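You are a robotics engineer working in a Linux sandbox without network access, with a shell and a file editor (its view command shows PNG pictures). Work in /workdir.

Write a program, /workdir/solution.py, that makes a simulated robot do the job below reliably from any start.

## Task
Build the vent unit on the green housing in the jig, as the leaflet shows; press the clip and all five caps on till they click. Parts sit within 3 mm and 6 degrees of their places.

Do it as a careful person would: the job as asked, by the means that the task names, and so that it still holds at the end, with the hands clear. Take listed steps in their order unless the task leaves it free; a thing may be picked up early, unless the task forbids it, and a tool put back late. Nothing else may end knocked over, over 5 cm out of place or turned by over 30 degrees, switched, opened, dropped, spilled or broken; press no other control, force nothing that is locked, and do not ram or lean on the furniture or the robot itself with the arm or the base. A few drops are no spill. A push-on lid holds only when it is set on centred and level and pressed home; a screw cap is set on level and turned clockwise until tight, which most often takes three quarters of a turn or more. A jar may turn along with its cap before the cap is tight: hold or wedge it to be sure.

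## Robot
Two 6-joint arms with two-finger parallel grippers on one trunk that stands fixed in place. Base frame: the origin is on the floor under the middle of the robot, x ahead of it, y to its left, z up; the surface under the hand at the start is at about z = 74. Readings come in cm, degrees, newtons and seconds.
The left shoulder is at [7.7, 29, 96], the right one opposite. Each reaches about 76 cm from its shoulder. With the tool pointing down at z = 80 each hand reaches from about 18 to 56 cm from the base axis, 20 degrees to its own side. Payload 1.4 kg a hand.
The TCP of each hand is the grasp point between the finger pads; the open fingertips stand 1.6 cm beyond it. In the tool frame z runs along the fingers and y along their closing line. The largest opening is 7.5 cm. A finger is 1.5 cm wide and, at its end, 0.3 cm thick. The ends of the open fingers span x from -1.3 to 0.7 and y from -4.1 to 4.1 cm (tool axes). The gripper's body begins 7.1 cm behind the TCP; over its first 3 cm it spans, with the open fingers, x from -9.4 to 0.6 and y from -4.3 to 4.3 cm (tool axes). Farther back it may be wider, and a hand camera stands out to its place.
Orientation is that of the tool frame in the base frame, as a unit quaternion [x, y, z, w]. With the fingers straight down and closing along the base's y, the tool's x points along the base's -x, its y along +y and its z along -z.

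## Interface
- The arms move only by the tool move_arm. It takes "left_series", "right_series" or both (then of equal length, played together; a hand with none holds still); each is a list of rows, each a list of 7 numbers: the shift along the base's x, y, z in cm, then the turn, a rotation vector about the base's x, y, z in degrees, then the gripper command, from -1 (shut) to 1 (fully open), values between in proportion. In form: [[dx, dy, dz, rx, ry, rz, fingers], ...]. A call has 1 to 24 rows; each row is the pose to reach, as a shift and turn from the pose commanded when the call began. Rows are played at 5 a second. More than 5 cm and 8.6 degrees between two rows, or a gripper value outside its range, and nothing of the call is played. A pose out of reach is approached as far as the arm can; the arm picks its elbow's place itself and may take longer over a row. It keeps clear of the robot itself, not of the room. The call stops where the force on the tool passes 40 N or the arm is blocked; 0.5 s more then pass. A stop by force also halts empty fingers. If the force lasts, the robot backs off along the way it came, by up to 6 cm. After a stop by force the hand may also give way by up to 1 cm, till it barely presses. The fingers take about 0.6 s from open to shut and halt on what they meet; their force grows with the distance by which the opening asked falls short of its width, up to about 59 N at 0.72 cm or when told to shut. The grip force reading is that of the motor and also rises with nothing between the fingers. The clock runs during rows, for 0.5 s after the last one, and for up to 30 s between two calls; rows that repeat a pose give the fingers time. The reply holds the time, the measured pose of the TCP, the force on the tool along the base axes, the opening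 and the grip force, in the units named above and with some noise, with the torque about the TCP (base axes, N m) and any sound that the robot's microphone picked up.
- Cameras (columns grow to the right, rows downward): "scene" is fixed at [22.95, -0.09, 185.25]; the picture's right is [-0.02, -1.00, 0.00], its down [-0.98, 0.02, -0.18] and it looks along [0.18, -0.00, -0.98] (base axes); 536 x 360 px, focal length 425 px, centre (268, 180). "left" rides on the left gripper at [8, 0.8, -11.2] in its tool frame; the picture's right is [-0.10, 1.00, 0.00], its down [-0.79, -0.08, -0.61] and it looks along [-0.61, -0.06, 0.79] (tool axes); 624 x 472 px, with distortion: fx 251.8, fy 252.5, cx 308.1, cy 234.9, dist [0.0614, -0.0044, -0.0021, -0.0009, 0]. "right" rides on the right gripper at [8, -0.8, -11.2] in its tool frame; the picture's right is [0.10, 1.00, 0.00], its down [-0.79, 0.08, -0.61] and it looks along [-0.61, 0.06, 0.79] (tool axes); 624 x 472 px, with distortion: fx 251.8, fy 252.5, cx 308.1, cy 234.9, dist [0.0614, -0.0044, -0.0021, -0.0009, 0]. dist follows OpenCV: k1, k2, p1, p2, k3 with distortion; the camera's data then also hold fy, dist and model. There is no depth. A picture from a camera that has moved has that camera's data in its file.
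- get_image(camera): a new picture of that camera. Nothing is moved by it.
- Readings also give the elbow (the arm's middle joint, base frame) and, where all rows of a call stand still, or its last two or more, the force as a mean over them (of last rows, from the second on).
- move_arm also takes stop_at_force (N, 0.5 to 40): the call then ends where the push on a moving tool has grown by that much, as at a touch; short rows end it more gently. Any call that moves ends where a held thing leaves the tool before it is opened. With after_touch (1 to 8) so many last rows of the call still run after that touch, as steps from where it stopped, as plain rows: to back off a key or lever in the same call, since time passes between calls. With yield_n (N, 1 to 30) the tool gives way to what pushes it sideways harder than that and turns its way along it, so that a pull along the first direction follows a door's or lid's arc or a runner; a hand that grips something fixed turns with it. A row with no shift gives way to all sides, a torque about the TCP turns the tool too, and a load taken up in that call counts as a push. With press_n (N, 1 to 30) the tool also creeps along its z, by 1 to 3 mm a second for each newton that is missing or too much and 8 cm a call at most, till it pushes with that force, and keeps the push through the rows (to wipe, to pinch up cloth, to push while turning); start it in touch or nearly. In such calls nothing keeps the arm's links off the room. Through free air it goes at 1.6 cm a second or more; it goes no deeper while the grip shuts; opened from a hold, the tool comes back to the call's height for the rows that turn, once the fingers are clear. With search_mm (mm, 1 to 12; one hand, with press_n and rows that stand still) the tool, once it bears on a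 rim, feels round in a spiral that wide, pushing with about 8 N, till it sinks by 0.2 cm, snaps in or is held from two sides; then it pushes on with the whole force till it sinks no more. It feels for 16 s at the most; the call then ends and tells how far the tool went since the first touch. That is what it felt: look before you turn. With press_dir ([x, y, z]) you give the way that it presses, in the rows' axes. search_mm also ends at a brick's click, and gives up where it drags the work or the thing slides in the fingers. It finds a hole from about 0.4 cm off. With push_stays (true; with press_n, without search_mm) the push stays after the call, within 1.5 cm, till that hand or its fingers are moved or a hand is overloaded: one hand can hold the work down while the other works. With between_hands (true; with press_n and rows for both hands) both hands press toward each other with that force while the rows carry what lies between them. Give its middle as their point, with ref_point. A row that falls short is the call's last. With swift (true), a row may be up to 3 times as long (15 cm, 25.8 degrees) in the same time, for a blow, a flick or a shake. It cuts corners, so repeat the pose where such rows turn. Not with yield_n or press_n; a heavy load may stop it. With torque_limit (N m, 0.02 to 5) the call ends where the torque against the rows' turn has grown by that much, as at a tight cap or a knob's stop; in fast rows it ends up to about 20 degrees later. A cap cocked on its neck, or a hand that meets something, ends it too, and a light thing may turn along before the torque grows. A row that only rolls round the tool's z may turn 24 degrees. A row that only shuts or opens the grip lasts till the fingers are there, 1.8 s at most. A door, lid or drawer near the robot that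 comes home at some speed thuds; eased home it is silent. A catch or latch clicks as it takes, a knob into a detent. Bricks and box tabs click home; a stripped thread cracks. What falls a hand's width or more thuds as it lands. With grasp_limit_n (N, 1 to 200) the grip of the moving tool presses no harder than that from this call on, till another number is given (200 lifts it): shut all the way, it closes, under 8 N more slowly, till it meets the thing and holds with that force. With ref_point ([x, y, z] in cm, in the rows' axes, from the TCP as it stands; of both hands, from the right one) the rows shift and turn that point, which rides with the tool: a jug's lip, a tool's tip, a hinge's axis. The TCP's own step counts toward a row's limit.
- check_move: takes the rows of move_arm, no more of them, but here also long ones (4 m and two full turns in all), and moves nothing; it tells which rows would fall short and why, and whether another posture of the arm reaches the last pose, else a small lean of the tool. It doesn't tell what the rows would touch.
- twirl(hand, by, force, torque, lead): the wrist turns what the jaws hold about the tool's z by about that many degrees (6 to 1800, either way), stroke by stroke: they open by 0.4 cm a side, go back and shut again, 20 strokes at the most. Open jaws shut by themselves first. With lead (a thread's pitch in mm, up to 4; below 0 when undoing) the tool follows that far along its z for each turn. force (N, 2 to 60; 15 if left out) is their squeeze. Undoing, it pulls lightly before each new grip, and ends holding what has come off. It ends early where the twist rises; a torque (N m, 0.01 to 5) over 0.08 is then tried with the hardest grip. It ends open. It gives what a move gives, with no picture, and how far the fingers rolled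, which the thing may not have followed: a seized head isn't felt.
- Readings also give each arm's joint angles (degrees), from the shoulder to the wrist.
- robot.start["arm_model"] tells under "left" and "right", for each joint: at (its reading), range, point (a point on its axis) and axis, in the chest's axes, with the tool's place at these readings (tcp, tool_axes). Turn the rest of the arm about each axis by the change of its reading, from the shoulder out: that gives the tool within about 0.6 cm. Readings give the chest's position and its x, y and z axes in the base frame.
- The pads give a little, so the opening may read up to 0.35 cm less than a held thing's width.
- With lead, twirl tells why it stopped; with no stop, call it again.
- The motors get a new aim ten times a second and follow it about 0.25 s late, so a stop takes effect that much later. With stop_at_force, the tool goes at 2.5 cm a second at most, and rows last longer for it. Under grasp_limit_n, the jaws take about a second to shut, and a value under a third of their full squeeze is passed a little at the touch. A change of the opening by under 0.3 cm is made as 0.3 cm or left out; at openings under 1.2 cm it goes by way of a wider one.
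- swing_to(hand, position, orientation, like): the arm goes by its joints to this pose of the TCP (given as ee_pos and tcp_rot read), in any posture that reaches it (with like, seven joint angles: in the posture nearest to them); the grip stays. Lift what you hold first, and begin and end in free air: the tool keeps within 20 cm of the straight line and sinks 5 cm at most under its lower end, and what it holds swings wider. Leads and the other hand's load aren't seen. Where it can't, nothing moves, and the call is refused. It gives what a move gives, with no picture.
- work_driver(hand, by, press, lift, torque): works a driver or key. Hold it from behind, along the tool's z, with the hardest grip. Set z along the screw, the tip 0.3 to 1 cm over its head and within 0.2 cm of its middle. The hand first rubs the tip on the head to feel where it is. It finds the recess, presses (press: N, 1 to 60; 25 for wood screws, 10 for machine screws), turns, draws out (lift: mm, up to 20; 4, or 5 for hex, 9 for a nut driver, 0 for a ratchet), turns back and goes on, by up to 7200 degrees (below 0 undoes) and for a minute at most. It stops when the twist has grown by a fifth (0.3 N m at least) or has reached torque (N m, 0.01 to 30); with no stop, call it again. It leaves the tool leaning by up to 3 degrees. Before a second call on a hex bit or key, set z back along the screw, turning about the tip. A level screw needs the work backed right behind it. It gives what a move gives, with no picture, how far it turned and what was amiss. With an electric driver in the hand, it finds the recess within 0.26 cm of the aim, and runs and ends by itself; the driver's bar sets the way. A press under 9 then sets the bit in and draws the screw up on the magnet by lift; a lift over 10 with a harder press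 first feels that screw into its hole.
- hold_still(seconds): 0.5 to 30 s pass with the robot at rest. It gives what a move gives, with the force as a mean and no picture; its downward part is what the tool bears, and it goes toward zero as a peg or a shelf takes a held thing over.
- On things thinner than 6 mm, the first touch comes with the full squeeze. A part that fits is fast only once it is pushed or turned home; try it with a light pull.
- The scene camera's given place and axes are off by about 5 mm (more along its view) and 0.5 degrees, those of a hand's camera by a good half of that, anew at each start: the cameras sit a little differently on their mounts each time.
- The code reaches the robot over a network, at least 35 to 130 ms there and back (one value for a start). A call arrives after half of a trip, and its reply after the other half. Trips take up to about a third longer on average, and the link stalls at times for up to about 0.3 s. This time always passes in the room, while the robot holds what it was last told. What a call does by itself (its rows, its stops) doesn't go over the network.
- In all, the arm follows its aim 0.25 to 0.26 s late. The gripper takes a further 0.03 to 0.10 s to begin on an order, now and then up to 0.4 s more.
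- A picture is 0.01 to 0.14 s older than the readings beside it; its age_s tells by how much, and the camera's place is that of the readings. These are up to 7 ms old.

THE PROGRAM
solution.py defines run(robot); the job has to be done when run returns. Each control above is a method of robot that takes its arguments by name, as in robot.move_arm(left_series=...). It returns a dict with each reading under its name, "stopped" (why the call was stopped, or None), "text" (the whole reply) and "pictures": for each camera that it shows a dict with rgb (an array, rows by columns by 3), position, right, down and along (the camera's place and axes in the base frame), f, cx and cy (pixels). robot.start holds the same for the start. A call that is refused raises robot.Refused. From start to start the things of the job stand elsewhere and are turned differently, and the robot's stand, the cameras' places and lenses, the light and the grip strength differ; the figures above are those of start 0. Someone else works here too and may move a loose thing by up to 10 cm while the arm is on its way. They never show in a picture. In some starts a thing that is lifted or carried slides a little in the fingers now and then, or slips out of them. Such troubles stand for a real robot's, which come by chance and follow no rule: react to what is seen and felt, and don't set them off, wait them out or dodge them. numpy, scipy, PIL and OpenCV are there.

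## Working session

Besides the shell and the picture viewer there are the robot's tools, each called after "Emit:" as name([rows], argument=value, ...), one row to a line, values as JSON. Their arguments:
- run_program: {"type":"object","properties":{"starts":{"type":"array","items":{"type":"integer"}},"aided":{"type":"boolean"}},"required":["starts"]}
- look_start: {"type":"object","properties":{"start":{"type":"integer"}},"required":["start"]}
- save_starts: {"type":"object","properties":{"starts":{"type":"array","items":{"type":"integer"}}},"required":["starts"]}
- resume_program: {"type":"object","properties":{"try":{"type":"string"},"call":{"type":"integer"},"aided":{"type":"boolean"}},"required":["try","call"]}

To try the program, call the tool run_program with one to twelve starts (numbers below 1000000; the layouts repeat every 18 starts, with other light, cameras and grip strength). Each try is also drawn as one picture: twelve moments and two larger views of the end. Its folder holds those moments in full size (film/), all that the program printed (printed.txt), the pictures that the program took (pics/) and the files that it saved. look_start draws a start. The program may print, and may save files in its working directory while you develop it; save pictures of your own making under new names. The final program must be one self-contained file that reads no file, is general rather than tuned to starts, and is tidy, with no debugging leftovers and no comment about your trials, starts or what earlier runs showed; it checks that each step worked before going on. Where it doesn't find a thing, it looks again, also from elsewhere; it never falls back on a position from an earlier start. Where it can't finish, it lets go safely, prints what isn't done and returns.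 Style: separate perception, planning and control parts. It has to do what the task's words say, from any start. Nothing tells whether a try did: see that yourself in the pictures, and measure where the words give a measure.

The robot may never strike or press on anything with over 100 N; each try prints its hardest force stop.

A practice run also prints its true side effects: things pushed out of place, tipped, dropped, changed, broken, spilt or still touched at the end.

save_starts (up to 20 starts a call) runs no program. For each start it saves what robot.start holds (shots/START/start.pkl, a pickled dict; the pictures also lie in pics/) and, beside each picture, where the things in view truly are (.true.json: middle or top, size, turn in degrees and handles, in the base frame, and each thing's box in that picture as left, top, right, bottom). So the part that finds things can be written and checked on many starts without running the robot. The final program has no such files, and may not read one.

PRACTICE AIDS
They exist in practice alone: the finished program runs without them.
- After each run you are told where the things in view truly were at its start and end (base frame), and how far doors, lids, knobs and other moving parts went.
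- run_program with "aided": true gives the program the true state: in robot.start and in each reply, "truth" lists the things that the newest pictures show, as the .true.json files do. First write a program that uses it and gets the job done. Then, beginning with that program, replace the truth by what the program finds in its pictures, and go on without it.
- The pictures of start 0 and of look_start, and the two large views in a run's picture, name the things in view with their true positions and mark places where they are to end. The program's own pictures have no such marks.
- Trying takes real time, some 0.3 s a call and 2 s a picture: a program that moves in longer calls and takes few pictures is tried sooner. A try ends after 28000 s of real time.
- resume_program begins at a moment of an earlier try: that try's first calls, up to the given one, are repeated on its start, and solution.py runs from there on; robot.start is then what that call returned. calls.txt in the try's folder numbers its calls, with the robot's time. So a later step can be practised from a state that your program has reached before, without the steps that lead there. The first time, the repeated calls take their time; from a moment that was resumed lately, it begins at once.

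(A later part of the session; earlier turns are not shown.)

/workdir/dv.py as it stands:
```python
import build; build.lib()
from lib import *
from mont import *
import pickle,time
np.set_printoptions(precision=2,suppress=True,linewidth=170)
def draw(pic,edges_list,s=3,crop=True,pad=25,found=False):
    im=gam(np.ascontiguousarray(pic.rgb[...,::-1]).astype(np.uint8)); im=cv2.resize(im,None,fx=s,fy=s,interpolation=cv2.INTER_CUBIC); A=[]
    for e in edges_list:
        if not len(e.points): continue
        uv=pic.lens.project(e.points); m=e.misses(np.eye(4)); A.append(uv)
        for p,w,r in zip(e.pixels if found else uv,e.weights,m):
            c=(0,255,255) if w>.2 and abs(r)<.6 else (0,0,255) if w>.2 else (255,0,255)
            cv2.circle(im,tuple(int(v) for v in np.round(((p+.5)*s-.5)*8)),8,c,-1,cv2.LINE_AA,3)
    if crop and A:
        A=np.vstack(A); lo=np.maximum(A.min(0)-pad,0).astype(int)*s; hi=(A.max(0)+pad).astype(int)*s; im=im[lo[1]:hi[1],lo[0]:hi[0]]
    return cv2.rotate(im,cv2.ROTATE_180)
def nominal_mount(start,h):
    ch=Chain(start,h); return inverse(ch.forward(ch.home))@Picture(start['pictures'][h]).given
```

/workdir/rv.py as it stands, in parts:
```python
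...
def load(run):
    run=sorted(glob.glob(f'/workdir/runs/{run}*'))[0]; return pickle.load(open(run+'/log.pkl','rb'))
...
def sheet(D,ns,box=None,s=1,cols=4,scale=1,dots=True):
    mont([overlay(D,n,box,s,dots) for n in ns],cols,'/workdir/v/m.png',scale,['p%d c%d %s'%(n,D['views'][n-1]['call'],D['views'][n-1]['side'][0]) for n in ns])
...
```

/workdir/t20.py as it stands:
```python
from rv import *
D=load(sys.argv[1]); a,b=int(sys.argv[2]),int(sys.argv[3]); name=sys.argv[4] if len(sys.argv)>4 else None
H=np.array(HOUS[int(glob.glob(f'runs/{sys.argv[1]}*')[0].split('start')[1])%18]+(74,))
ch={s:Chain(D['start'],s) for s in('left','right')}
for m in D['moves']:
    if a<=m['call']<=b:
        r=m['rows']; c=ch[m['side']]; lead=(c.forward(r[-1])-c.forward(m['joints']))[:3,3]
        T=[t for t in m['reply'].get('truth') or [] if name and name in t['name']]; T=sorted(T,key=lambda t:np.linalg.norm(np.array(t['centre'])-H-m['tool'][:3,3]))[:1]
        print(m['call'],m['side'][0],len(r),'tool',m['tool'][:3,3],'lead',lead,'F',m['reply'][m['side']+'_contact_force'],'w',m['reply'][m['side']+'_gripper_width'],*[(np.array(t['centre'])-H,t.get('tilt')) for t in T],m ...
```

```bash
cd /workdir; cut -c1-170 runs/032_start18/notes.txt | head -40; python3 t20.py 032_start18 215 262 filter | cut -c1-170; python3 - <<'EOF'
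from rv import *
D=load('032_start18'); n=len(D['views']); print(n)
sheet(D,[6,7,8,9,10,11],(120,120,500,400),1,3,1.3)
EOF
```

```text
[c197 p0 t0] === seat 3
[c197 p0 t0] filter cost 12.1 [ 8.4  24.59] -> [6.3  0.   2.81] tilt 14
[c199 p1 t273]   measure 0.92/0.94 [ 0.21 -0.13 -0.19]
[c201 p2 t276]   measure 0.74/0.81 [-0.1  -0.11  0.04]
[c206 p2 t280]   take left lean 32 err [0.07 0.05 0.06] [0.07 0.04 0.05] open 0.41
[c208 p3 t285]   load 0.97/0.95 58 [ 0.05  0.   -0.08 -0.    6.    0.  ] moved [ 0.05  0.24 -0.21] anchor True [ 0.1  -0.17  0.05]
[c213 p4 t291]   load 0.98/0.94 48 [ 0.05  0.   -0.08 -0.    6.    0.  ] moved [0. 0. 0.] anchor True [-0.01 -0.24  0.07]
[c220 p4 t296]   gate [ 0.08 -0.33  3.96 -3.95  0.22 -0.94]
[c227 p4 t302]   down [ 0.45 -0.43  2.85 -4.64 -0.7  -1.  ] 0.40
[c230 p4 t313]   stir [-0.02 -0.25  3.09 -0.91 -0.03 -0.48]
[c236 p4 t318]   down [ 0.03 -0.36  3.07 -1.03 -0.33 -0.54] 0.40
[c237 p5 t318]   load 0.89/0.75 32 [ 0.05  0.   -0.08 -0.    6.    0.  ] moved [0. 0. 0.] anchor True [ 0.12  0.05 -0.04]
[c237 p5 t318]   rim [0.3  0.13 0.21 0.21]
[c244 p7 t329]   fitted 0.15 [-0.01  0.03  0.81  2.36 -0.01  0.06]
[c246 p8 t333]   fitted 0.19 [-0.    0.1   0.95 -2.28 -3.63  0.87]
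[c249 p9 t342]   fitted 0.18 [ 0.01  0.1   0.38 -4.73 -1.01 -0.3 ]
[c251 p10 t345]   fitted 0.03 [ 0.01 -0.01  0.1  -0.27  1.34 -0.06]
[c291 p28 t416] Traceback (most recent call last):
  File "solution.py", line 2099, in run
    for seat in SEATS[first:LAST+1]: job.fill(seat)
                                     ~~~~~~~~^^^^^^
  File "solution.py", line 2072, in fill
    note('=== seat', k); return _fill(self, seat)
                                ~~~~~^^^^^^^^^^^^
  File "solution.py", line 1983, in fill
    if self.advance(seat):
       ~~~~~~~~~~~~^^^^^^
  File "solution.py", line 1969, in advance
    self.confirm(arm, self.bench.fitted[-1])
    ~~~~~~~~~~~~^^^^^^^^^^^^^^^^^^^^^^^^^^^^
  File "solution.py", line 1947, in confirm
    raise Trouble(why) if self.search(part.kind, part.pose[:3, 3]) else Stuck(why)
<run_path>.Stuck: the filter doesn't sit on its place

[c292 p28 t420] cpu 6
215 l 1 tool [5.41 2.13 7.73] lead [ 0.16  0.05 -0.28] F [-0.5, 0.2, 0.9] w 0.41 (array([ 5.8, -0.3,  6.1]), 17)  
216 l 1 tool [5.47 2.15 7.76] lead [ 0.12  0.08 -0.45] F [-0.7, -0.3, 1.0] w 0.41 (array([ 5.9, -0.3,  6.1]), 17)  
217 l 1 tool [5.39 2.18 7.33] lead [ 0.2   0.08 -0.19] F [-0.8, 0.3, 0.1] w 0.41 (array([ 5.8, -0.2,  5.7]), 17)  
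218 l 1 tool [5.41 2.18 7.35] lead [ 0.22  0.09 -0.15] F [-1.1, -0.3, -1.0] w 0.41 (array([ 5.8, -0.2,  5.7]), 17)  
219 l 1 tool [5.55 2.1  7.43] lead [ 0.11  0.19 -0.18] F [4.9, -0.5, -0.3] w 0.41 (array([ 5.9, -0.3,  5.7]), 17)  
220 l 1 tool [5.54 2.14 7.39] lead [ 0.07  0.21 -0.14] F [1.2, 0.8, -0.2] w 0.41 (array([ 5.9, -0.3,  5.7]), 17)  
221 l 1 tool [5.49 2.16 7.21] lead [ 0.13  0.19 -0.26] F [-1.7, 0.1, 0.5] w 0.41 (array([ 5.9, -0.3,  5.6]), 17)  
222 l 1 tool [5.63 2.11 7.2 ] lead [-0.02  0.23 -0.53] F [1.2, -0.4, 0.5] w 0.41 (array([ 6.1, -0.3,  5.6]), 17)  
223 l 1 tool [5.58 2.21 6.8 ] lead [ 0.04  0.13 -0.44] F [-1.5, 0.4, -0.3] w 0.41 (array([ 6. , -0.2,  5.2]), 17)  
224 l 1 tool [5.6  2.18 6.47] lead [ 0.02  0.16 -0.41] F [-0.8, -1.5, 0.0] w 0.41 (array([ 6. , -0.2,  4.9]), 17)  
225 l 1 tool [5.63 2.18 6.3 ] lead [-0.02  0.16 -0.39] F [-0.2, 0.2, 1.2] w 0.41 (array([ 6. , -0.2,  4.7]), 17)  
226 l 2 tool [5.66 2.12 6.27] lead [-0.05  0.23 -0.85] F [1.3, -0.5, 2.4] w 0.41 (array([ 6.1, -0.3,  4.7]), 17)  
227 l 2 tool [5.86 2.08 6.23] lead [-0.26  0.27 -1.29] F [0.8, -0.5, 3.2] w 0.41 (array([ 6.3, -0.4,  4.7]), 18)  
228 l 23 tool [5.47 2.3  6.15] lead [-1.39  1.07 -1.43] F [0.9, -0.2, 1.3] w 0.41 (array([ 6. , -0.2,  4.6]), 18)  
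229 l 22 tool [5.32 1.95 6.57] lead [-1.02  0.94 -1.73] F [3.3, -0.2, 2.8] w 0.41 (array([ 5.9, -0.2,  4.8]), 15)  
230 l 2 tool [5.4  2.02 6.65] lead [-0.01  0.19 -0.04] F [3.0, -0.2, 0.7] w 0.41 (array([ 5.9, -0.2,  4.9]), 15)  
231 l 1 tool [5.35 1.93 6.63] lead [ 0.05  0.28 -0.2 ] F [1.9, 0.2, 0.7] w 0.41 (array([ 5.9, -0.2,  4.9]), 15)  
232 l 1 tool [5.37 1.94 6.62] lead [ 0.03  0.27 -0.35] F [0.8, 0.3, 1.3] w 0.41 (array([ 5.9, -0.3,  4.9]), 16)  
233 l 1 tool [5.38 1.95 6.61] lead [ 0.02  0.26 -0.5 ] F [-0.1, -0.2, 1.6] w 0.41 (array([ 5.9, -0.3,  4.9]), 16)  
234 l 1 tool [5.39 1.92 6.6 ] lead [ 0.01  0.29 -0.64] F [1.1, 0.0, 1.4] w 0.41 (array([ 5.9, -0.3,  4.9]), 16)  
235 l 1 tool [5.45 2.05 6.56] lead [-0.05  0.17 -0.74] F [-4.0, 1.9, 2.0] w 0.41 (array([ 5.9, -0.3,  4.9]), 16)  
236 l 1 tool [5.44 1.92 6.61] lead [-0.05  0.29 -0.94] F [0.1, 0.1, 0.8] w 0.41 (array([ 6. , -0.3,  4.9]), 16)  
239 l 3 tool [5.58 1.96 6.59] lead [-0.    0.02 -0.02] F [-0.3, 0.5, -0.1] w 1.4 (array([ 6. , -0.3,  4.1]), 31)  
240 l 8 tool [6.51 2.1  6.54] lead [ 0.03 -0.06  0.24] F [-2.4, 0.8, 0.2] w 1.4 (array([ 6.6, -0.7,  4. ]), 25)  
241 l 7 tool [ 6.48  2.04 10.25] lead [0.02 0.06 0.27] F [0.8, -1.2, -0.8] w 1.4 (array([ 6.6, -0.7,  4. ]), 25)  
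243 l 20 tool [ 0.76 -1.85 13.76] lead [-0.03 -0.    0.05] F [0.1, 0.2, 0.9] w 1.4 (array([ 6.6, -0.7,  4. ]), 25)  
245 l 15 tool [ 2.73  4.41 13.78] lead [0.07 0.12 0.2 ] F [-2.5, 1.2, -0.4] w 1.4 (array([ 6.6, -0.7,  4. ]), 25)  
247 l 16 tool [-20.91  28.67  23.81] lead [-0.11 -0.02  0.08] F [0.5, 0.8, 0.2] w 1.4 (array([ 9. , 28.2,  2.9]), 0)  
248 r 18 tool [ 4.2  -4.12 10.43] lead [ 0.02  0.07 -0.12] F [-4.2, -1.0, -0.3] w 2.67 (array([ 6.6, -0.7,  4. ]), 25)  
250 r 15 tool [ 1.51  0.6  10.08] lead [0.08 0.11 0.19] F [0.9, 0.3, -0.5] w 2.67 (array([ 6.6, -0.7,  4. ]), 25)  
252 r 10 tool [-0.46 -4.04 15.85] lead [0.06 0.07 0.15] F [-6.3, -3.9, -1.5] w 2.67 (array([ 6.6, -0.7,  4. ]), 25)  
254 r 8 tool [-5.17 -7.69 23.41] lead [ 0.02 -0.08  0.35] F [0.4, 0.8, 1.0] w 2.67 (array([ 6.6, -0.7,  4. ]), 25)  
256 r 16 tool [-21.06 -43.27  23.88] lead [ 0.05 -0.14  0.11] F [-1.1, 0.5, -0.9] w 2.67 (array([ 6.6, -0.7,  4. ]), 25)  
257 l 15 tool [ 0.19  7.71 21.62] lead [0.1  0.05 0.21] F [-1.3, 0.9, -0.7] w 1.4 (array([ 6.6, -0.7,  4. ]), 25)  
259 l 10 tool [-1.79 27.53 21.73] lead [-0.    0.26  0.11] F [-3.2, 0.0, -0.3] w 1.4 (array([ 9. , 28.2,  2.9]), 0)  
261 l 9 tool [-18.29  29.87  24.64] lead [-0.22 -0.04  0.09] F [1.1, 0.0, 0.3] w 1.4 (array([ 9. , 28.2,  2.9]), 0)  
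28
```

```bash
cd /workdir && wc -l src/*.py && cat src/g_job.py
```

```text
  247 src/a_geom.py
  191 src/b_shapes.py
  242 src/c_vision.py
  265 src/c_wfind.py
  138 src/d_kinematics.py
  307 src/e_plan.py
  248 src/f_control.py
  376 src/g_job.py
 2014 total
# ======================================================================================
# The job
# ======================================================================================

# Views of the jig for calibration: distance, lean and twist.
JIG_VIEWS = ((36, 10, 0), (28, 25, 30), (24, 0, -30), (21, 20, 0))
# Points that an arm looks at to find the parts: ahead of its foot, and toward the other arm.
TABLE_VIEWS = ((56, 18), (54, -8), (30, -10), (27, 20))
# How far an arm gives, unseen by its readings, at a light touch.
GIVE = 0.03
# Pushes, in newtons, with which a part is pressed on.
PUSHES = (7, 12, 16, 20, 25, 30, 35)
# By how much the goes at a seat aim beside it: along the hand's heading, and across.
SHIFTS = ((0, 0), (0, 0), (0.13, 0), (-0.13, 0), (0, 0.13), (0, -0.13))


class Stuck(Exception):
    """The job can't be finished."""


class Job:
    """Finds the things, and fits the parts one after the other."""

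    def __init__(self, robot):
        self.robot, self.bench = robot, Bench()
        self.arms = [Arm(robot, side) for side in ("left", "right")]
        scene = Picture(robot.start["pictures"]["scene"])
        jig = guess_jig(View(scene, scene.given, []),
                        [View(arm.first_picture, arm.first_picture.given, arm.hand()) for arm in self.arms])
        for arm in self.arms:
            arm.calibration = Calibration(arm.chain, inverse(jig), arm.mount)
        self.active = None

    # ---- Getting about

    def beside(self, arm, ahead, inward, height=0.0):
        """A point given from an arm's foot: ahead, and toward the other arm."""
        foot = arm.chain.points[0]
        point = apply(arm.calibration.base, [foot[0] + ahead, foot[1] - np.sign(foot[1]) * inward, foot[2]])
        return np.r_[point[:2], height]

    def park(self, arm):
        place = self.beside(arm, 22, -6, 24)
        tool = pose(place, hand_axes(heading_of(place - arm.foot()), 0))
        arm.travel(Obstacles(self.bench), arm.solve(tool, margin=MARGIN)[0])

    def send(self, arm, joints, without=None):
        """Takes an arm somewhere, once the other is out of its way."""
        for other in self.arms:
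            if other is not arm and self.active is not arm:
                self.park(other)
        self.active = arm
        arm.travel(Obstacles(self.bench, without), joints)

    def view_of(self, arm, point, distance, lean, twist=0.0):
        joints = plan_view(arm, Obstacles(self.bench), point, distance, lean, twist)
        if joints is None:
            return None
        self.send(arm, joints)
        return arm.look()

    # ---- Finding the things

    def anchor(self, arm, view, doubt):
        """Corrects a view's camera, and the arm's calibration, by the jig in it.  Tells whether that worked."""
        fit = find_camera(view, self.bench, doubt)
        if fit.support < (0.5 if doubt > 2 else 0.3) or len(fit.edges.points) < 60:
            return False
        view.camera = fit.pose
        arm.learn(fit.pose, fit.information)
        return True

    def calibrate(self, arm):
        views = []
        for distance, lean, twist in JIG_VIEWS * 2:
            view = self.view_of(arm, 2 * UP, distance, lean, twist)
            if view is None:
                continue
            if self.anchor(arm, view, 5 if views else 10):
                views.append(view)
            elif not views:
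                place, score = match_marks(view, JIG_MARKS, 90)
                if score > 0.35:
                    arm.calibration.base = inverse(place) @ arm.calibration.base
            if len(views) == len(JIG_VIEWS):
                return views
        raise Trouble("the %s hand's camera can't make out the jig" % arm.side)

    def take_stock(self, views):
        """Adds to the bench what these views show of the things that are lacking."""
        bench = self.bench
        if bench.rack is None:
            found = [rack for rack in (find_rack(view, bench) for view in views) if rack]
            bench.rack = max(found, key=lambda rack: rack[1])[0] if found else None
        sightings = [part for kind in bench.missing() for view in views for part in find_parts(view, kind, bench)]
        bench.loose += merge_sightings(sightings, bench.loose + bench.fitted)

    def table_spots(self, arm, distance):
        return [(arm, self.beside(arm, ahead, inward), distance, 25 if ahead > 40 else 0) for ahead, inward in TABLE_VIEWS]

    def survey(self):
        views = []
        for arm in self.arms[::-1]:
            views += self.calibrate(arm)
            views += filter(None, (self.view_of(*spot) for spot in self.table_spots(arm, 38)))
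        self.bench.walls, self.bench.off_table = find_walls(views), find_off_table(views)
        self.take_stock(views)

    def search(self, kind, point=None):
        """Looks for one more part of a kind: round a point, then all over the table, and then from nearer by."""
        known = len(self.bench.loose_of(kind))
        spots = [] if point is None else [(self.active, point * [1, 1, 0], *view) for view in ((30, 0), (40, 15))]
        spots += [spot for distance in (38, 27) for arm in self.arms for spot in self.table_spots(arm, distance)]
        for view in filter(None, (self.view_of(*spot) for spot in spots)):
            self.take_stock([view])
            if len(self.bench.loose_of(kind)) > known:
                return True
        return False

    # ---- Taking a part

    def forget(self, part, why):
        self.bench.loose.remove(part)
        return Lost(why % part.kind.name, part.pose[:3, 3])

    def measure(self, arm, part, spread, height_spread, reach):
        """Refines the pose of a loose part from a new picture.  Tells whether it is to be seen."""
        prior = information_of(spread, spread, height_spread, 0.3, 0.3, 3)
        fit = arm.look().fit(part.kind.shape, part.pose, prior, self.bench.things(part), reach)
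        note('  measure %.2f/%.2f' % (fit.support, fit.score), (fit.pose - part.pose)[:3, 3])  #dev
        if fit.score > 0.55:
            part.pose = flat_pose(fit.pose[:3, 3], yaw_of(fit.pose if part.kind.period else part.pose))
        return fit.score > 0.55

    def feel_table(self, arm, part, grasp):
        """Touches the table with the fingers on both sides of a part, and tells at what height they meet it."""
        touched = not arm.lower(shifted(part.pose @ grasp, -(part.kind.tips + 1.5) * UP), TIP * UP, 0.4)
        height = lowest_point(arm.tool(), arm.opening) + GIVE
        note('  table', touched, height)  #dev
        if not touched or abs(height) > 0.6 + 0.02 * np.linalg.norm(part.pose[:2, 3]):
            raise self.forget(part, "the fingers didn't come down beside the %s")
        return height

    def take(self, arm, part, grasp):
        kind = part.kind
        arm.ask_opening(open_for(kind)[0])
        self.send(arm, arm.solve(shifted(part.pose @ grasp, 6 * UP), margin=MARGIN)[0])
        if not self.measure(arm, part, 0.8, 0.25, 16):
            raise self.forget(part, "the %s isn't where it was")
        sight = (part.pose - arm.camera_at(arm.joints))[:3, 3]
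        arm.move_to(shifted(part.pose @ grasp, (1.6 - kind.tips if kind.small else 0.7) * UP), 0.5)
        if kind.small:
            part.pose = shifted(part.pose, sight * (self.feel_table(arm, part, grasp) - part.pose[2, 3]) / sight[2])
            arm.move_to(shifted(part.pose @ grasp, 0.1 * UP))
        self.measure(arm, part, 0.2 if kind.small else 0.3, 0.1 if kind.small else 0.15, 8)
        arm.lower(part.pose @ grasp, TIP * UP, 0.3, 0.15)
        error = (arm.tool() - part.pose @ grasp)[:3, 3]  #dev
        arm.set_opening(0, grasp_limit_n=kind.squeeze)
        held = inverse(arm.tool()) @ part.pose
        note('  take', arm.side, 'lean %.0f' % (180 - tilt_of(grasp)), 'err', error, (arm.tool() - part.pose @ grasp)[:3, 3], 'open', arm.opening)  #dev
        if not arm.holds(kind):
            arm.set_opening(open_for(kind)[0])
            raise self.forget(part, "the fingers have missed the %s")
        axis = apply(held, (kind.tips + 0.4) * UP)
        self.bench.loose.remove(part)
        arm.load = Load(kind, shifted(held, [0, -axis[1], 0]), part.pose)

    def draw_nearer(self, drag):
        """Lays a fingertip on a part and slides it over the table."""
        arm, part = drag.arm, drag.part

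        def touch(height):
            return shifted(drag.touch, part.pose[:3, 3] + height * UP)

        arm.ask_opening(DRAG_OPENING)
        self.send(arm, arm.solve(touch(4), margin=MARGIN)[0])
        if not self.measure(arm, part, 0.8, 0.25, 16):
            raise self.forget(part, "the %s isn't where it was")
        arm.move_to(touch(0.8))
        if arm.lower(touch(-1.2), drag.tip, 0.3):
            raise self.forget(part, "the fingertip has missed the %s")
        start = arm.tool()
        note('  drag from', (start - touch(0))[:3, 3], 'lean %.0f' % (180 - tilt_of(start)), 'bend %.0f' % arm.chain.bend(arm.joints))  #dev
        arm.rub([shifted(start, share * drag.pull) for share in np.linspace(0, 1, 24)], drag.tip)
        part.pose = shifted(part.pose, (arm.tool() - start)[:3, 3] * [1, 1, 0])
        arm.move_to(shifted(arm.tool(), 3 * UP))

    def let_go(self, arm):
        """Opens the fingers and lifts them off the part.  A filter that leans is first pushed upright."""
        arm.relax()
        load, arm.load = arm.load, None
        arm.set_opening(open_for(load.kind)[1])
        leaning = (arm.tool() @ load.pose)[:3, 2] * [1, 1, 0]
        if load.kind is FILTER and np.linalg.norm(leaning) > 0.08:
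            arm.move_to(swung(arm.tool(), -0.6 * unit(leaning) - 1.7 * leaning), 0.15)
        arm.move_to(shifted(arm.tool(), 4 * UP))

    def set_down(self, arm, place):
        load = arm.load
        tool = place @ inverse(load.pose if load.kind is FILTER else load.taken)
        self.send(arm, arm.solve(shifted(tool, 2.5 * UP), margin=1)[0])
        arm.lower(shifted(tool, -1.2 * UP), load.pose[:3, 3], 0.4)
        if load.kind is FILTER:
            slot = Insertion(arm, place, RAIL_TOP)
            for radius in (0.45, 0.7):
                if slot.miss()[2] > 0.6:
                    slot.stir(spiral(radius, 1.5))
                    slot.lower(RACK_TOP - 0.6, 0.3, np.eye(4), steering=0)
        self.bench.loose.append(Part(load.kind, level(arm.tool() @ load.pose, place[2, 3])))
        self.let_go(arm)

    # ---- Fitting a part

    def sight(self, arm):
        """Finds the unit and the held part in one picture."""
        view = arm.look()
        before = arm.tool() @ arm.load.pose  #dev
        fit = find_load(view, arm.mount, arm.load, self.bench)
        if max(fit.score, fit.support) > 0.5 and fit.score > 0.35:
            arm.load.move_hinge(fit.pose)
            view = View(view.picture, view.camera, arm.hand())
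        middle = arm.tool() @ arm.load.pose  #dev
        ok = self.anchor(arm, view, 1)  #dev
        self.anchor(arm, view, 1)  #final
        note('  load %.2f/%.2f' % (fit.support, fit.score), len(fit.edges.points), arm.load.slip, 'moved', (middle - before)[:3, 3], 'anchor', ok, (arm.tool() @ arm.load.pose - middle)[:3, 3])  #dev

    def correct_by_touch(self, arm, height, leeway):
        """The held part rests on something this high, or has sunk in by up to leeway.

        That tells how far it is along the camera's line of sight.
        """
        self.sight(arm)
        tool, load = arm.tool(), arm.load
        sight = unit((tool @ (load.pose - arm.mount))[:3, 3])
        error = height - (tool @ load.pose)[2, 3]
        note('  touch error', error, error / sight[2])  #dev
        if error < leeway and abs(error / sight[2]) < 1.1:
            load.taken, load.doubt = shifted(load.pose, tool[:3, :3].T @ sight * error / sight[2]), 0.1
            load.move_hinge(load.hinge)

    def is_in(self, insertion):
        """Whether the held part has got down to its place; a large one has to be seen to be down all round."""
        arm, load = insertion.arm, insertion.load
        if load.kind.small or not insertion.is_down():
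            return insertion.is_down()
        self.sight(arm)
        rim = load.kind.shape.high * [(1, 0, 0), (-1, 0, 0), (0, 1, 0), (0, -1, 0)]
        note('  rim', (apply(arm.tool() @ load.pose, rim) - apply(insertion.place, rim))[:, 2])  #dev
        return (apply(arm.tool() @ load.pose, rim) - apply(insertion.place, rim))[:, 2].max() < 0.5

    def line_up(self, insertion, move):
        """Brings the held part to just over the mouth of its place."""
        arm, load = insertion.arm, insertion.load
        mouth = insertion.entry + load.kind.radius * abs(move[2, 0])
        arm.move_to(insertion.tool_at(insertion.entry + 2.0, move))
        insertion.lower(mouth + 0.7, 0.45, move)
        self.sight(arm)
        if tilt_of(inverse(load.pose) @ load.taken) > 12:
            raise Trouble("the %s has turned in the fingers" % load.kind.name)
        if np.linalg.norm(step_between(arm.tool(), insertion.tool_at(mouth, move))[3:]) > 2.5:
            arm.move_to(insertion.tool_at(mouth + 0.9, move))
        insertion.lower(mouth + 0.25, 0.15, move, tolerance=0.06, patience=0.45)
        note('  gate', insertion.where())  #dev

    def insert(self, insertion):
        """One go at putting the held part in its place.  Tells whether it has got there."""
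        arm, kind = insertion.arm, insertion.load.kind
        first, searches = searches_for(kind, apply(inverse(insertion.place), arm.camera_at(arm.joints)[:3, 3]))
        self.line_up(insertion, first)
        for count, moves in enumerate([[first]] + searches):
            if count:
                if kind.small:
                    self.correct_by_touch(arm, insertion.entry, 0.4 * (count - 1))
                insertion.stir(moves)
                note('  stir', insertion.where())  #dev
            insertion.sink(moves[-1])
            note('  down', insertion.where(), arm.drag)  #dev
            if kind.clicks and not arm.clicked and insertion.miss()[2] < 0.6:
                arm.press(insertion.load.pose[:3, 3], PUSHES)
                note('  press', arm.clicked, insertion.where(), arm.opening)  #dev
            if arm.clicked if kind.clicks else (count or kind is not FILTER) and self.is_in(insertion):
                return True
            if insertion.is_astray(0.3):
                break
        return False

    def put(self, arm, seat, place):
        above = place @ pose((seat.entry + 2.0 - place[2, 3]) * UP)
        self.send(arm, arm.solve(above @ inverse(arm.load.pose), margin=1)[0])
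        self.sight(arm)
        arm.clicked = False
        ahead = turn([0, 0, heading_of(arm.tool()[:3, 1]) - 90])
        shifts = SHIFTS[:2] if seat.kind is FILTER else SHIFTS
        if not any(self.insert(Insertion(arm, shifted(place, ahead @ [*shift, 0]), seat.entry)) for shift in shifts):
            raise Trouble("the %s won't go on" % seat.kind.name)
        self.let_go(arm)

    def confirm(self, arm, part):
        """Looks whether a fitted part sits on its place: from where the hand is, and then from elsewhere."""
        views = [(arm, 0)] + [(viewer, twist) for viewer in sorted(self.arms, key=lambda other: other is not arm)
                              for twist in (35, -35)]
        for viewer, twist in views:
            view = self.view_of(viewer, part.pose[:3, 3], 22, 20, twist) if twist else arm.look()
            if view:
                self.anchor(viewer, view, 2 if twist else 1)
                if sits_well(view, part, self.bench):
                    return
        self.bench.fitted.remove(part)
        why = "the %s doesn't sit on its place" % part.kind.name
        raise Trouble(why) if self.search(part.kind, part.pose[:3, 3]) else Stuck(why)

    def advance(self, seat):
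        """Makes one move for a seat.  Tells whether that has filled it."""
        kind = seat.kind
        if not self.bench.loose_of(kind) and not self.search(kind):
            raise Stuck("no %s is to be found" % kind.name)
        transfer = plan_move(self.arms, self.bench, seat)
        if transfer is None:
            raise Stuck("no arm reaches the %s and its place" % kind.name)
        if isinstance(transfer, Drag):
            self.draw_nearer(transfer)
            return False
        note(kind.name, 'cost %.1f' % transfer.cost, transfer.part.pose[:2, 3], '->', transfer.place[:3, 3], 'tilt %.0f' % tilt_of(transfer.place))  #dev
        arm = transfer.arm
        self.take(arm, transfer.part, transfer.grasp)
        if not transfer.seat:
            self.set_down(arm, transfer.place)
            return False
        self.put(arm, seat, transfer.place)
        self.bench.fitted.append(Part(kind, seat.pose))
        if not kind.clicks:
            self.confirm(arm, self.bench.fitted[-1])
        return True

    def free_hand(self):
        """Lifts the hand at work clear, and sets down what it still holds."""
        arm = self.active
        arm.move_to(shifted(arm.tool(), 3 * UP))
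        if arm.load:
            self.set_down(arm, arm.load.origin)

    def fill(self, seat):
        """Brings a part to a seat, and begins anew where a step doesn't work."""
        for _ in range(8):
            try:
                if self.advance(seat):
                    return
            except Trouble as trouble:
                print("Beginning this step anew:", trouble)
                note('  TROUBLE', trouble)  #dev
                self.free_hand()
                if isinstance(trouble, Lost):
                    self.search(seat.kind, trouble.point)
        raise Stuck("the %s can't be fitted" % seat.kind.name)

    def withdraw(self):
        """Leaves the work with empty hands, well clear of it."""
        if self.active is not None:
            with suppress(Trouble, self.robot.Refused):
                if self.active.load:
                    self.free_hand()
            with suppress(Trouble, self.robot.Refused):
                self.park(self.active)


def run(robot):
    job = Job(robot)
    try:
        job.survey()
        for seat in SEATS:
            job.fill(seat)
    except (Stuck, Trouble, robot.Refused) as why:
        print("Stopping:", why)
    job.withdraw()
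    left = [seat.kind.name for seat in SEATS[len(job.bench.fitted):]]
    print("Not fitted: " + ", ".join(left) if left else "The vent unit is built; the clip and all five caps clicked.")
```

```bash
cd /workdir && cat src/f_control.py
```

```text
# ======================================================================================
# Control
# ======================================================================================

# A part that gets this far beside its place is sliding off what should guide it.
ASTRAY = 0.6


class Trouble(Exception):
    """A step has not worked."""


class Lost(Trouble):
    """A part isn't where it was believed to be: at this point."""

    def __init__(self, why, point):
        super().__init__(why)
        self.point = point


def heard_click(reply):
    return any(line.startswith("heard") and ("snap" in line or "click" in line) for line in reply["text"].splitlines())


class Arm:
    """One arm with its gripper and camera.  Its poses are in the jig's axes and are those of the true fingers."""

    LAG = np.array([0.15, 0.35, 0.2, 0.22, 0.2, 0.25])
    STIFFNESS = np.array([80, 80, 80, 10, 10, 10])
    DRAG = 0.5
    MOST_ROWS = 24

    def __init__(self, robot, side):
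        self.robot, self.side = robot, side
        self.chain = Chain(robot.start, side)
        self._read(robot.start)
        self.aim, self.grip, self.load = self.joints, 1.0, None
        self.first_picture = Picture(robot.start["pictures"][side])
        given = inverse(self.chain.forward(self.joints)) @ self.first_picture.given
        self.mount = find_mount(self.first_picture, given, self.opening)[0]
        self.calibration, self.correction = None, np.eye(4)
        self.drag, self.clicked = self.DRAG, False
        self.relax()

    def _read(self, reply):
        tool = pose(reply[self.side + "_ee_pos"], Rotation.from_quat(reply[self.side + "_tcp_rot"]).as_matrix())
        self.joints = self.chain.refine(np.array(reply[self.side + "_joint angles"])[self.chain.used], tool)
        self.opening = max(reply[self.side + "_gripper_width"], 0.0)

    def foot(self):
        return apply(self.calibration.base, self.chain.points[0])

    def camera_at(self, joints):
        return self.correction @ self.calibration.camera(joints)

    def tool_at(self, joints):
        return self.camera_at(joints) @ inverse(self.mount)

    def tool(self):
        return self.tool_at(self.joints)

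    def solve(self, tools, seed=None, margin=0.0):
        return self.calibration.solve(inverse(self.correction) @ tools @ self.mount, seed, margin)

    def hand(self):
        """The hand and its load, in the camera's axes."""
        things = [(hand_shape(self.opening), np.eye(4))] + ([] if self.load is None else [self.load.thing()])
        return seen_from(self.mount, things)

    def holds(self, kind):
        return -0.35 < self.opening - kind.width < 0.2

    def look(self):
        picture = Picture(self.robot.get_image(camera=self.side)["pictures"][self.side])
        return View(picture, self.camera_at(self.joints), self.hand())

    def learn(self, camera, information):
        """Takes in where the camera has been seen to be."""
        self.calibration.learn(self.joints, camera, information)
        self.correction = camera @ inverse(self.calibration.camera(self.joints))

    def relax(self):
        """Aims at where the arm is.  That ends any push, and makes the aim known again."""
        self.aim = self.joints
        tool, like = self.chain.forward(self.aim), np.zeros(7)
        like[self.chain.used] = self.aim
        try:
            self._read(self.robot.swing_to(hand=self.side, position=tool[:3, 3].tolist(), like=like.tolist(),
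                                           orientation=Rotation.from_matrix(tool[:3, :3]).as_quat().tolist()))
        except self.robot.Refused:
            pass

    def play(self, rows, **options):
        """Plays rows of joint angles in one call."""
        begin = self.chain.forward(self.aim)
        series = [[float(v) for v in (*(tool - begin)[:3, 3], *turn_of(tool @ inverse(begin)), self.grip)]
                  for tool in self.chain.forward(np.array(rows))]
        try:
            reply = self.robot.move_arm(**{self.side + "_series": series}, **options)
        except self.robot.Refused as why:
            self.relax()
            raise Trouble("a move of the %s arm was refused: %s" % (self.side, why)) from None
        self._read(reply)
        self.aim = rows[-1]
        self.clicked |= heard_click(reply)
        if reply["stopped"] or "out of reach" in reply["text"]:
            self.relax()
            self._read(self.robot.hold_still(seconds=1))
        if self.load and not self.holds(self.load.kind):
            load, self.load = self.load, None
            raise Lost("the %s has slipped out of the fingers" % load.kind.name, (self.tool() @ load.pose)[:3, 3])
        return reply

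    def play_all(self, rows):
        for some in np.array_split(rows, -(-len(rows) // self.MOST_ROWS)):
            stopped = self.play(some)["stopped"]
            if stopped:
                raise Trouble("the %s arm was stopped: %s" % (self.side, stopped))

    def follow(self, way, pace=1.0):
        """Moves along a way of joint angles, aiming a little beyond its end to make up for friction."""
        rows = timed(self.chain, np.vstack([self.aim, way]), pace)
        heading = np.clip((rows[-1] - np.vstack([self.joints, rows])[-min(4, len(rows) + 1)]) / 0.3, -1, 1)
        self.play_all(np.vstack([rows[:-1], [rows[-1] + self.LAG * heading] * 2, rows[-1:]]))
        if np.abs(self.joints - self.aim).max() > 1.2:
            self._read(self.robot.hold_still(seconds=1))

    def travel(self, obstacles, goal):
        """Goes up, across and down to these joint angles."""
        way = plan_way(self, obstacles, goal, self.load)
        self.correction, self.drag = np.eye(4), self.DRAG
        self.follow(way)

    def move_to(self, tool, pace=0.35):
        self.follow(straight_way(self, self.aim, tool), pace)

    def lower(self, tool, point, step, tolerance=np.inf, steering=0.5, patience=0.9):
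        """Feels its way down to a pose in steps, keeping a point of the tool over its place.

        Tells whether it got there.  It gives up, resting on what is in the way, when the aim has run ahead of the
        tool by patience more than it needs to in free air.
        """
        aim, goal = self.tool_at(self.aim), apply(tool, point)
        miss, waits = apply(self.tool(), point) - goal, 0
        while True:
            down = np.clip(miss[2], 0.15, step) if miss[2] > 0.08 else min(miss[2] + 0.2, 0)
            waits += down <= 0
            if waits > 3 or (down == 0 and np.linalg.norm(miss[:2]) < tolerance):
                return True
            twist = wrap(heading_of(self.tool()[:3, 1]) - heading_of(tool[:3, 1]))
            place = apply(aim, point) - np.r_[steering * miss[:2], down]
            aim = flat_pose(place, -steering * twist) @ pose([0, 0, 0], aim[:3, :3]) @ pose(-point)
            rows = np.linspace(self.aim, self.solve(aim, self.aim, 0.3)[0], 2 + int(abs(down) / 0.4))[1:]
            stopped = self.play(rows)["stopped"]
            before, miss = miss, apply(self.tool(), point) - goal
            lead = (apply(self.tool(), point) - place)[2]
            if (before - miss)[2] > 0.7 * down > 0:
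                self.drag = np.clip(lead, 0.3, 1.2)
            if stopped or lead > self.drag + patience or (not steering and np.linalg.norm(miss[:2]) > ASTRAY):
                return False

    def bearing(self, point, force):
        """By how much the soft joints have to be aimed off to push a point of the tool straight down with a force."""
        heights = np.array([apply(self.tool_at(self.joints + 0.1 * axis), point)[2] for axis in np.eye(6)])
        levers = (heights - apply(self.tool(), point)[2]) / 100 / np.radians(0.1)
        return -np.degrees(force * levers / self.STIFFNESS)

    def rub(self, tools, point):
        """Bears down lightly with a point of the tool and moves along these poses, at the height where it rests."""
        def resting(tools):
            height = apply(self.tool(), point)[2]
            return self.solve(np.array([shifted(T, (height - apply(T, point)[2]) * UP) for T in tools]), self.joints, 0.3)[0]

        rows = resting(tools) + self.bearing(point, 2.5)
        lead_in = np.linspace(self.aim, rows[0], 2 + int(np.abs(rows[0] - self.aim).max() / 3))[1:-1]
        self.play_all(np.vstack([lead_in, rows]))
        self.play(np.linspace(self.aim, resting(tools[-1:])[0], 3)[1:])

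    def press(self, point, forces):
        """Pushes a point of the tool straight down, harder and harder, till it clicks or begins to slide aside."""
        rest, start = self.joints, apply(self.tool(), point)
        for force in forces:
            reply = self.play(np.linspace(self.aim, rest + self.bearing(point, force), 4)[1:])
            slid = np.linalg.norm((apply(self.tool(), point) - start)[:2])
            note('    push', force, self.clicked, apply(self.tool(), point) - start, np.array(reply[self.side + '_contact_force']))  #dev
            if self.clicked or reply["stopped"] or slid > 0.4 + 0.03 * force:
                break
        self.play(np.linspace(self.aim, rest, 7)[1:])

    def ask_opening(self, opening):
        """The fingers go to this opening with the next move."""
        self.grip = float(np.clip(2 * opening / WIDEST - 1, -1, 1))

    def set_opening(self, opening, **options):
        self.ask_opening(opening)
        self.play([self.aim] * 3, **options)


class Insertion:
    """The moves by which an arm brings the part that it holds down into a place, whose mouth is at the height entry.

    A move is a small shift and turn of the part, in the axes of the place.
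    """

    ROCKS = (0, 4, -4, 8, -8)

    def __init__(self, arm, place, entry):
        self.arm, self.load, self.place, self.entry = arm, arm.load, place, entry
        self.bottom = place[2, 3]

    def tool_at(self, height, move):
        return shifted(self.place, (height - self.bottom) * UP) @ move @ inverse(self.load.pose)

    def miss(self):
        return (self.arm.tool() @ self.load.pose - self.place)[:3, 3]

    def is_astray(self, leeway=0.0):
        return np.linalg.norm(self.miss()[:2]) > ASTRAY + leeway

    def is_down(self):
        return self.miss()[2] < 0.35 and not self.is_astray()

    def lower(self, height, step, move, **how):
        return self.arm.lower(self.tool_at(height, move), self.load.pose[:3, 3], step, **how)

    def stir(self, moves):
        self.arm.rub([self.tool_at(self.bottom, move) for move in moves], self.load.pose[:3, 3])

    def sink(self, move):
        """Lets the part find its own way down.  Where it wedges, it is rocked about the fingers' closing line."""
        if not self.lower(self.entry - 0.7, 0.3, move, steering=0, patience=0.45):
            return
        deepest = self.bottom - (0 if self.load.kind is DAMPER else 0.6)
        self.lower(deepest, 0.5, move, steering=0)
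        axis = (inverse(self.place) @ self.arm.tool())[:3, 1]
        for before, after in zip(self.ROCKS, self.ROCKS[1:]):
            if self.load.kind.clicks or self.is_down() or self.is_astray():
                break
            moves = [pose([0, 0, 0], turn(angle * axis)) for angle in np.linspace(before, after, 6)]
            self.stir(moves)
            self.lower(deepest, 0.3, moves[-1], steering=0)
            note('  rock', after, self.where())  #dev

    def where(self):  #dev
        P = self.arm.tool() @ self.load.pose  #dev
        return np.r_[(P - self.place)[:2, 3], P[2, 3], turn_of(P @ inverse(self.place))]  #dev
```

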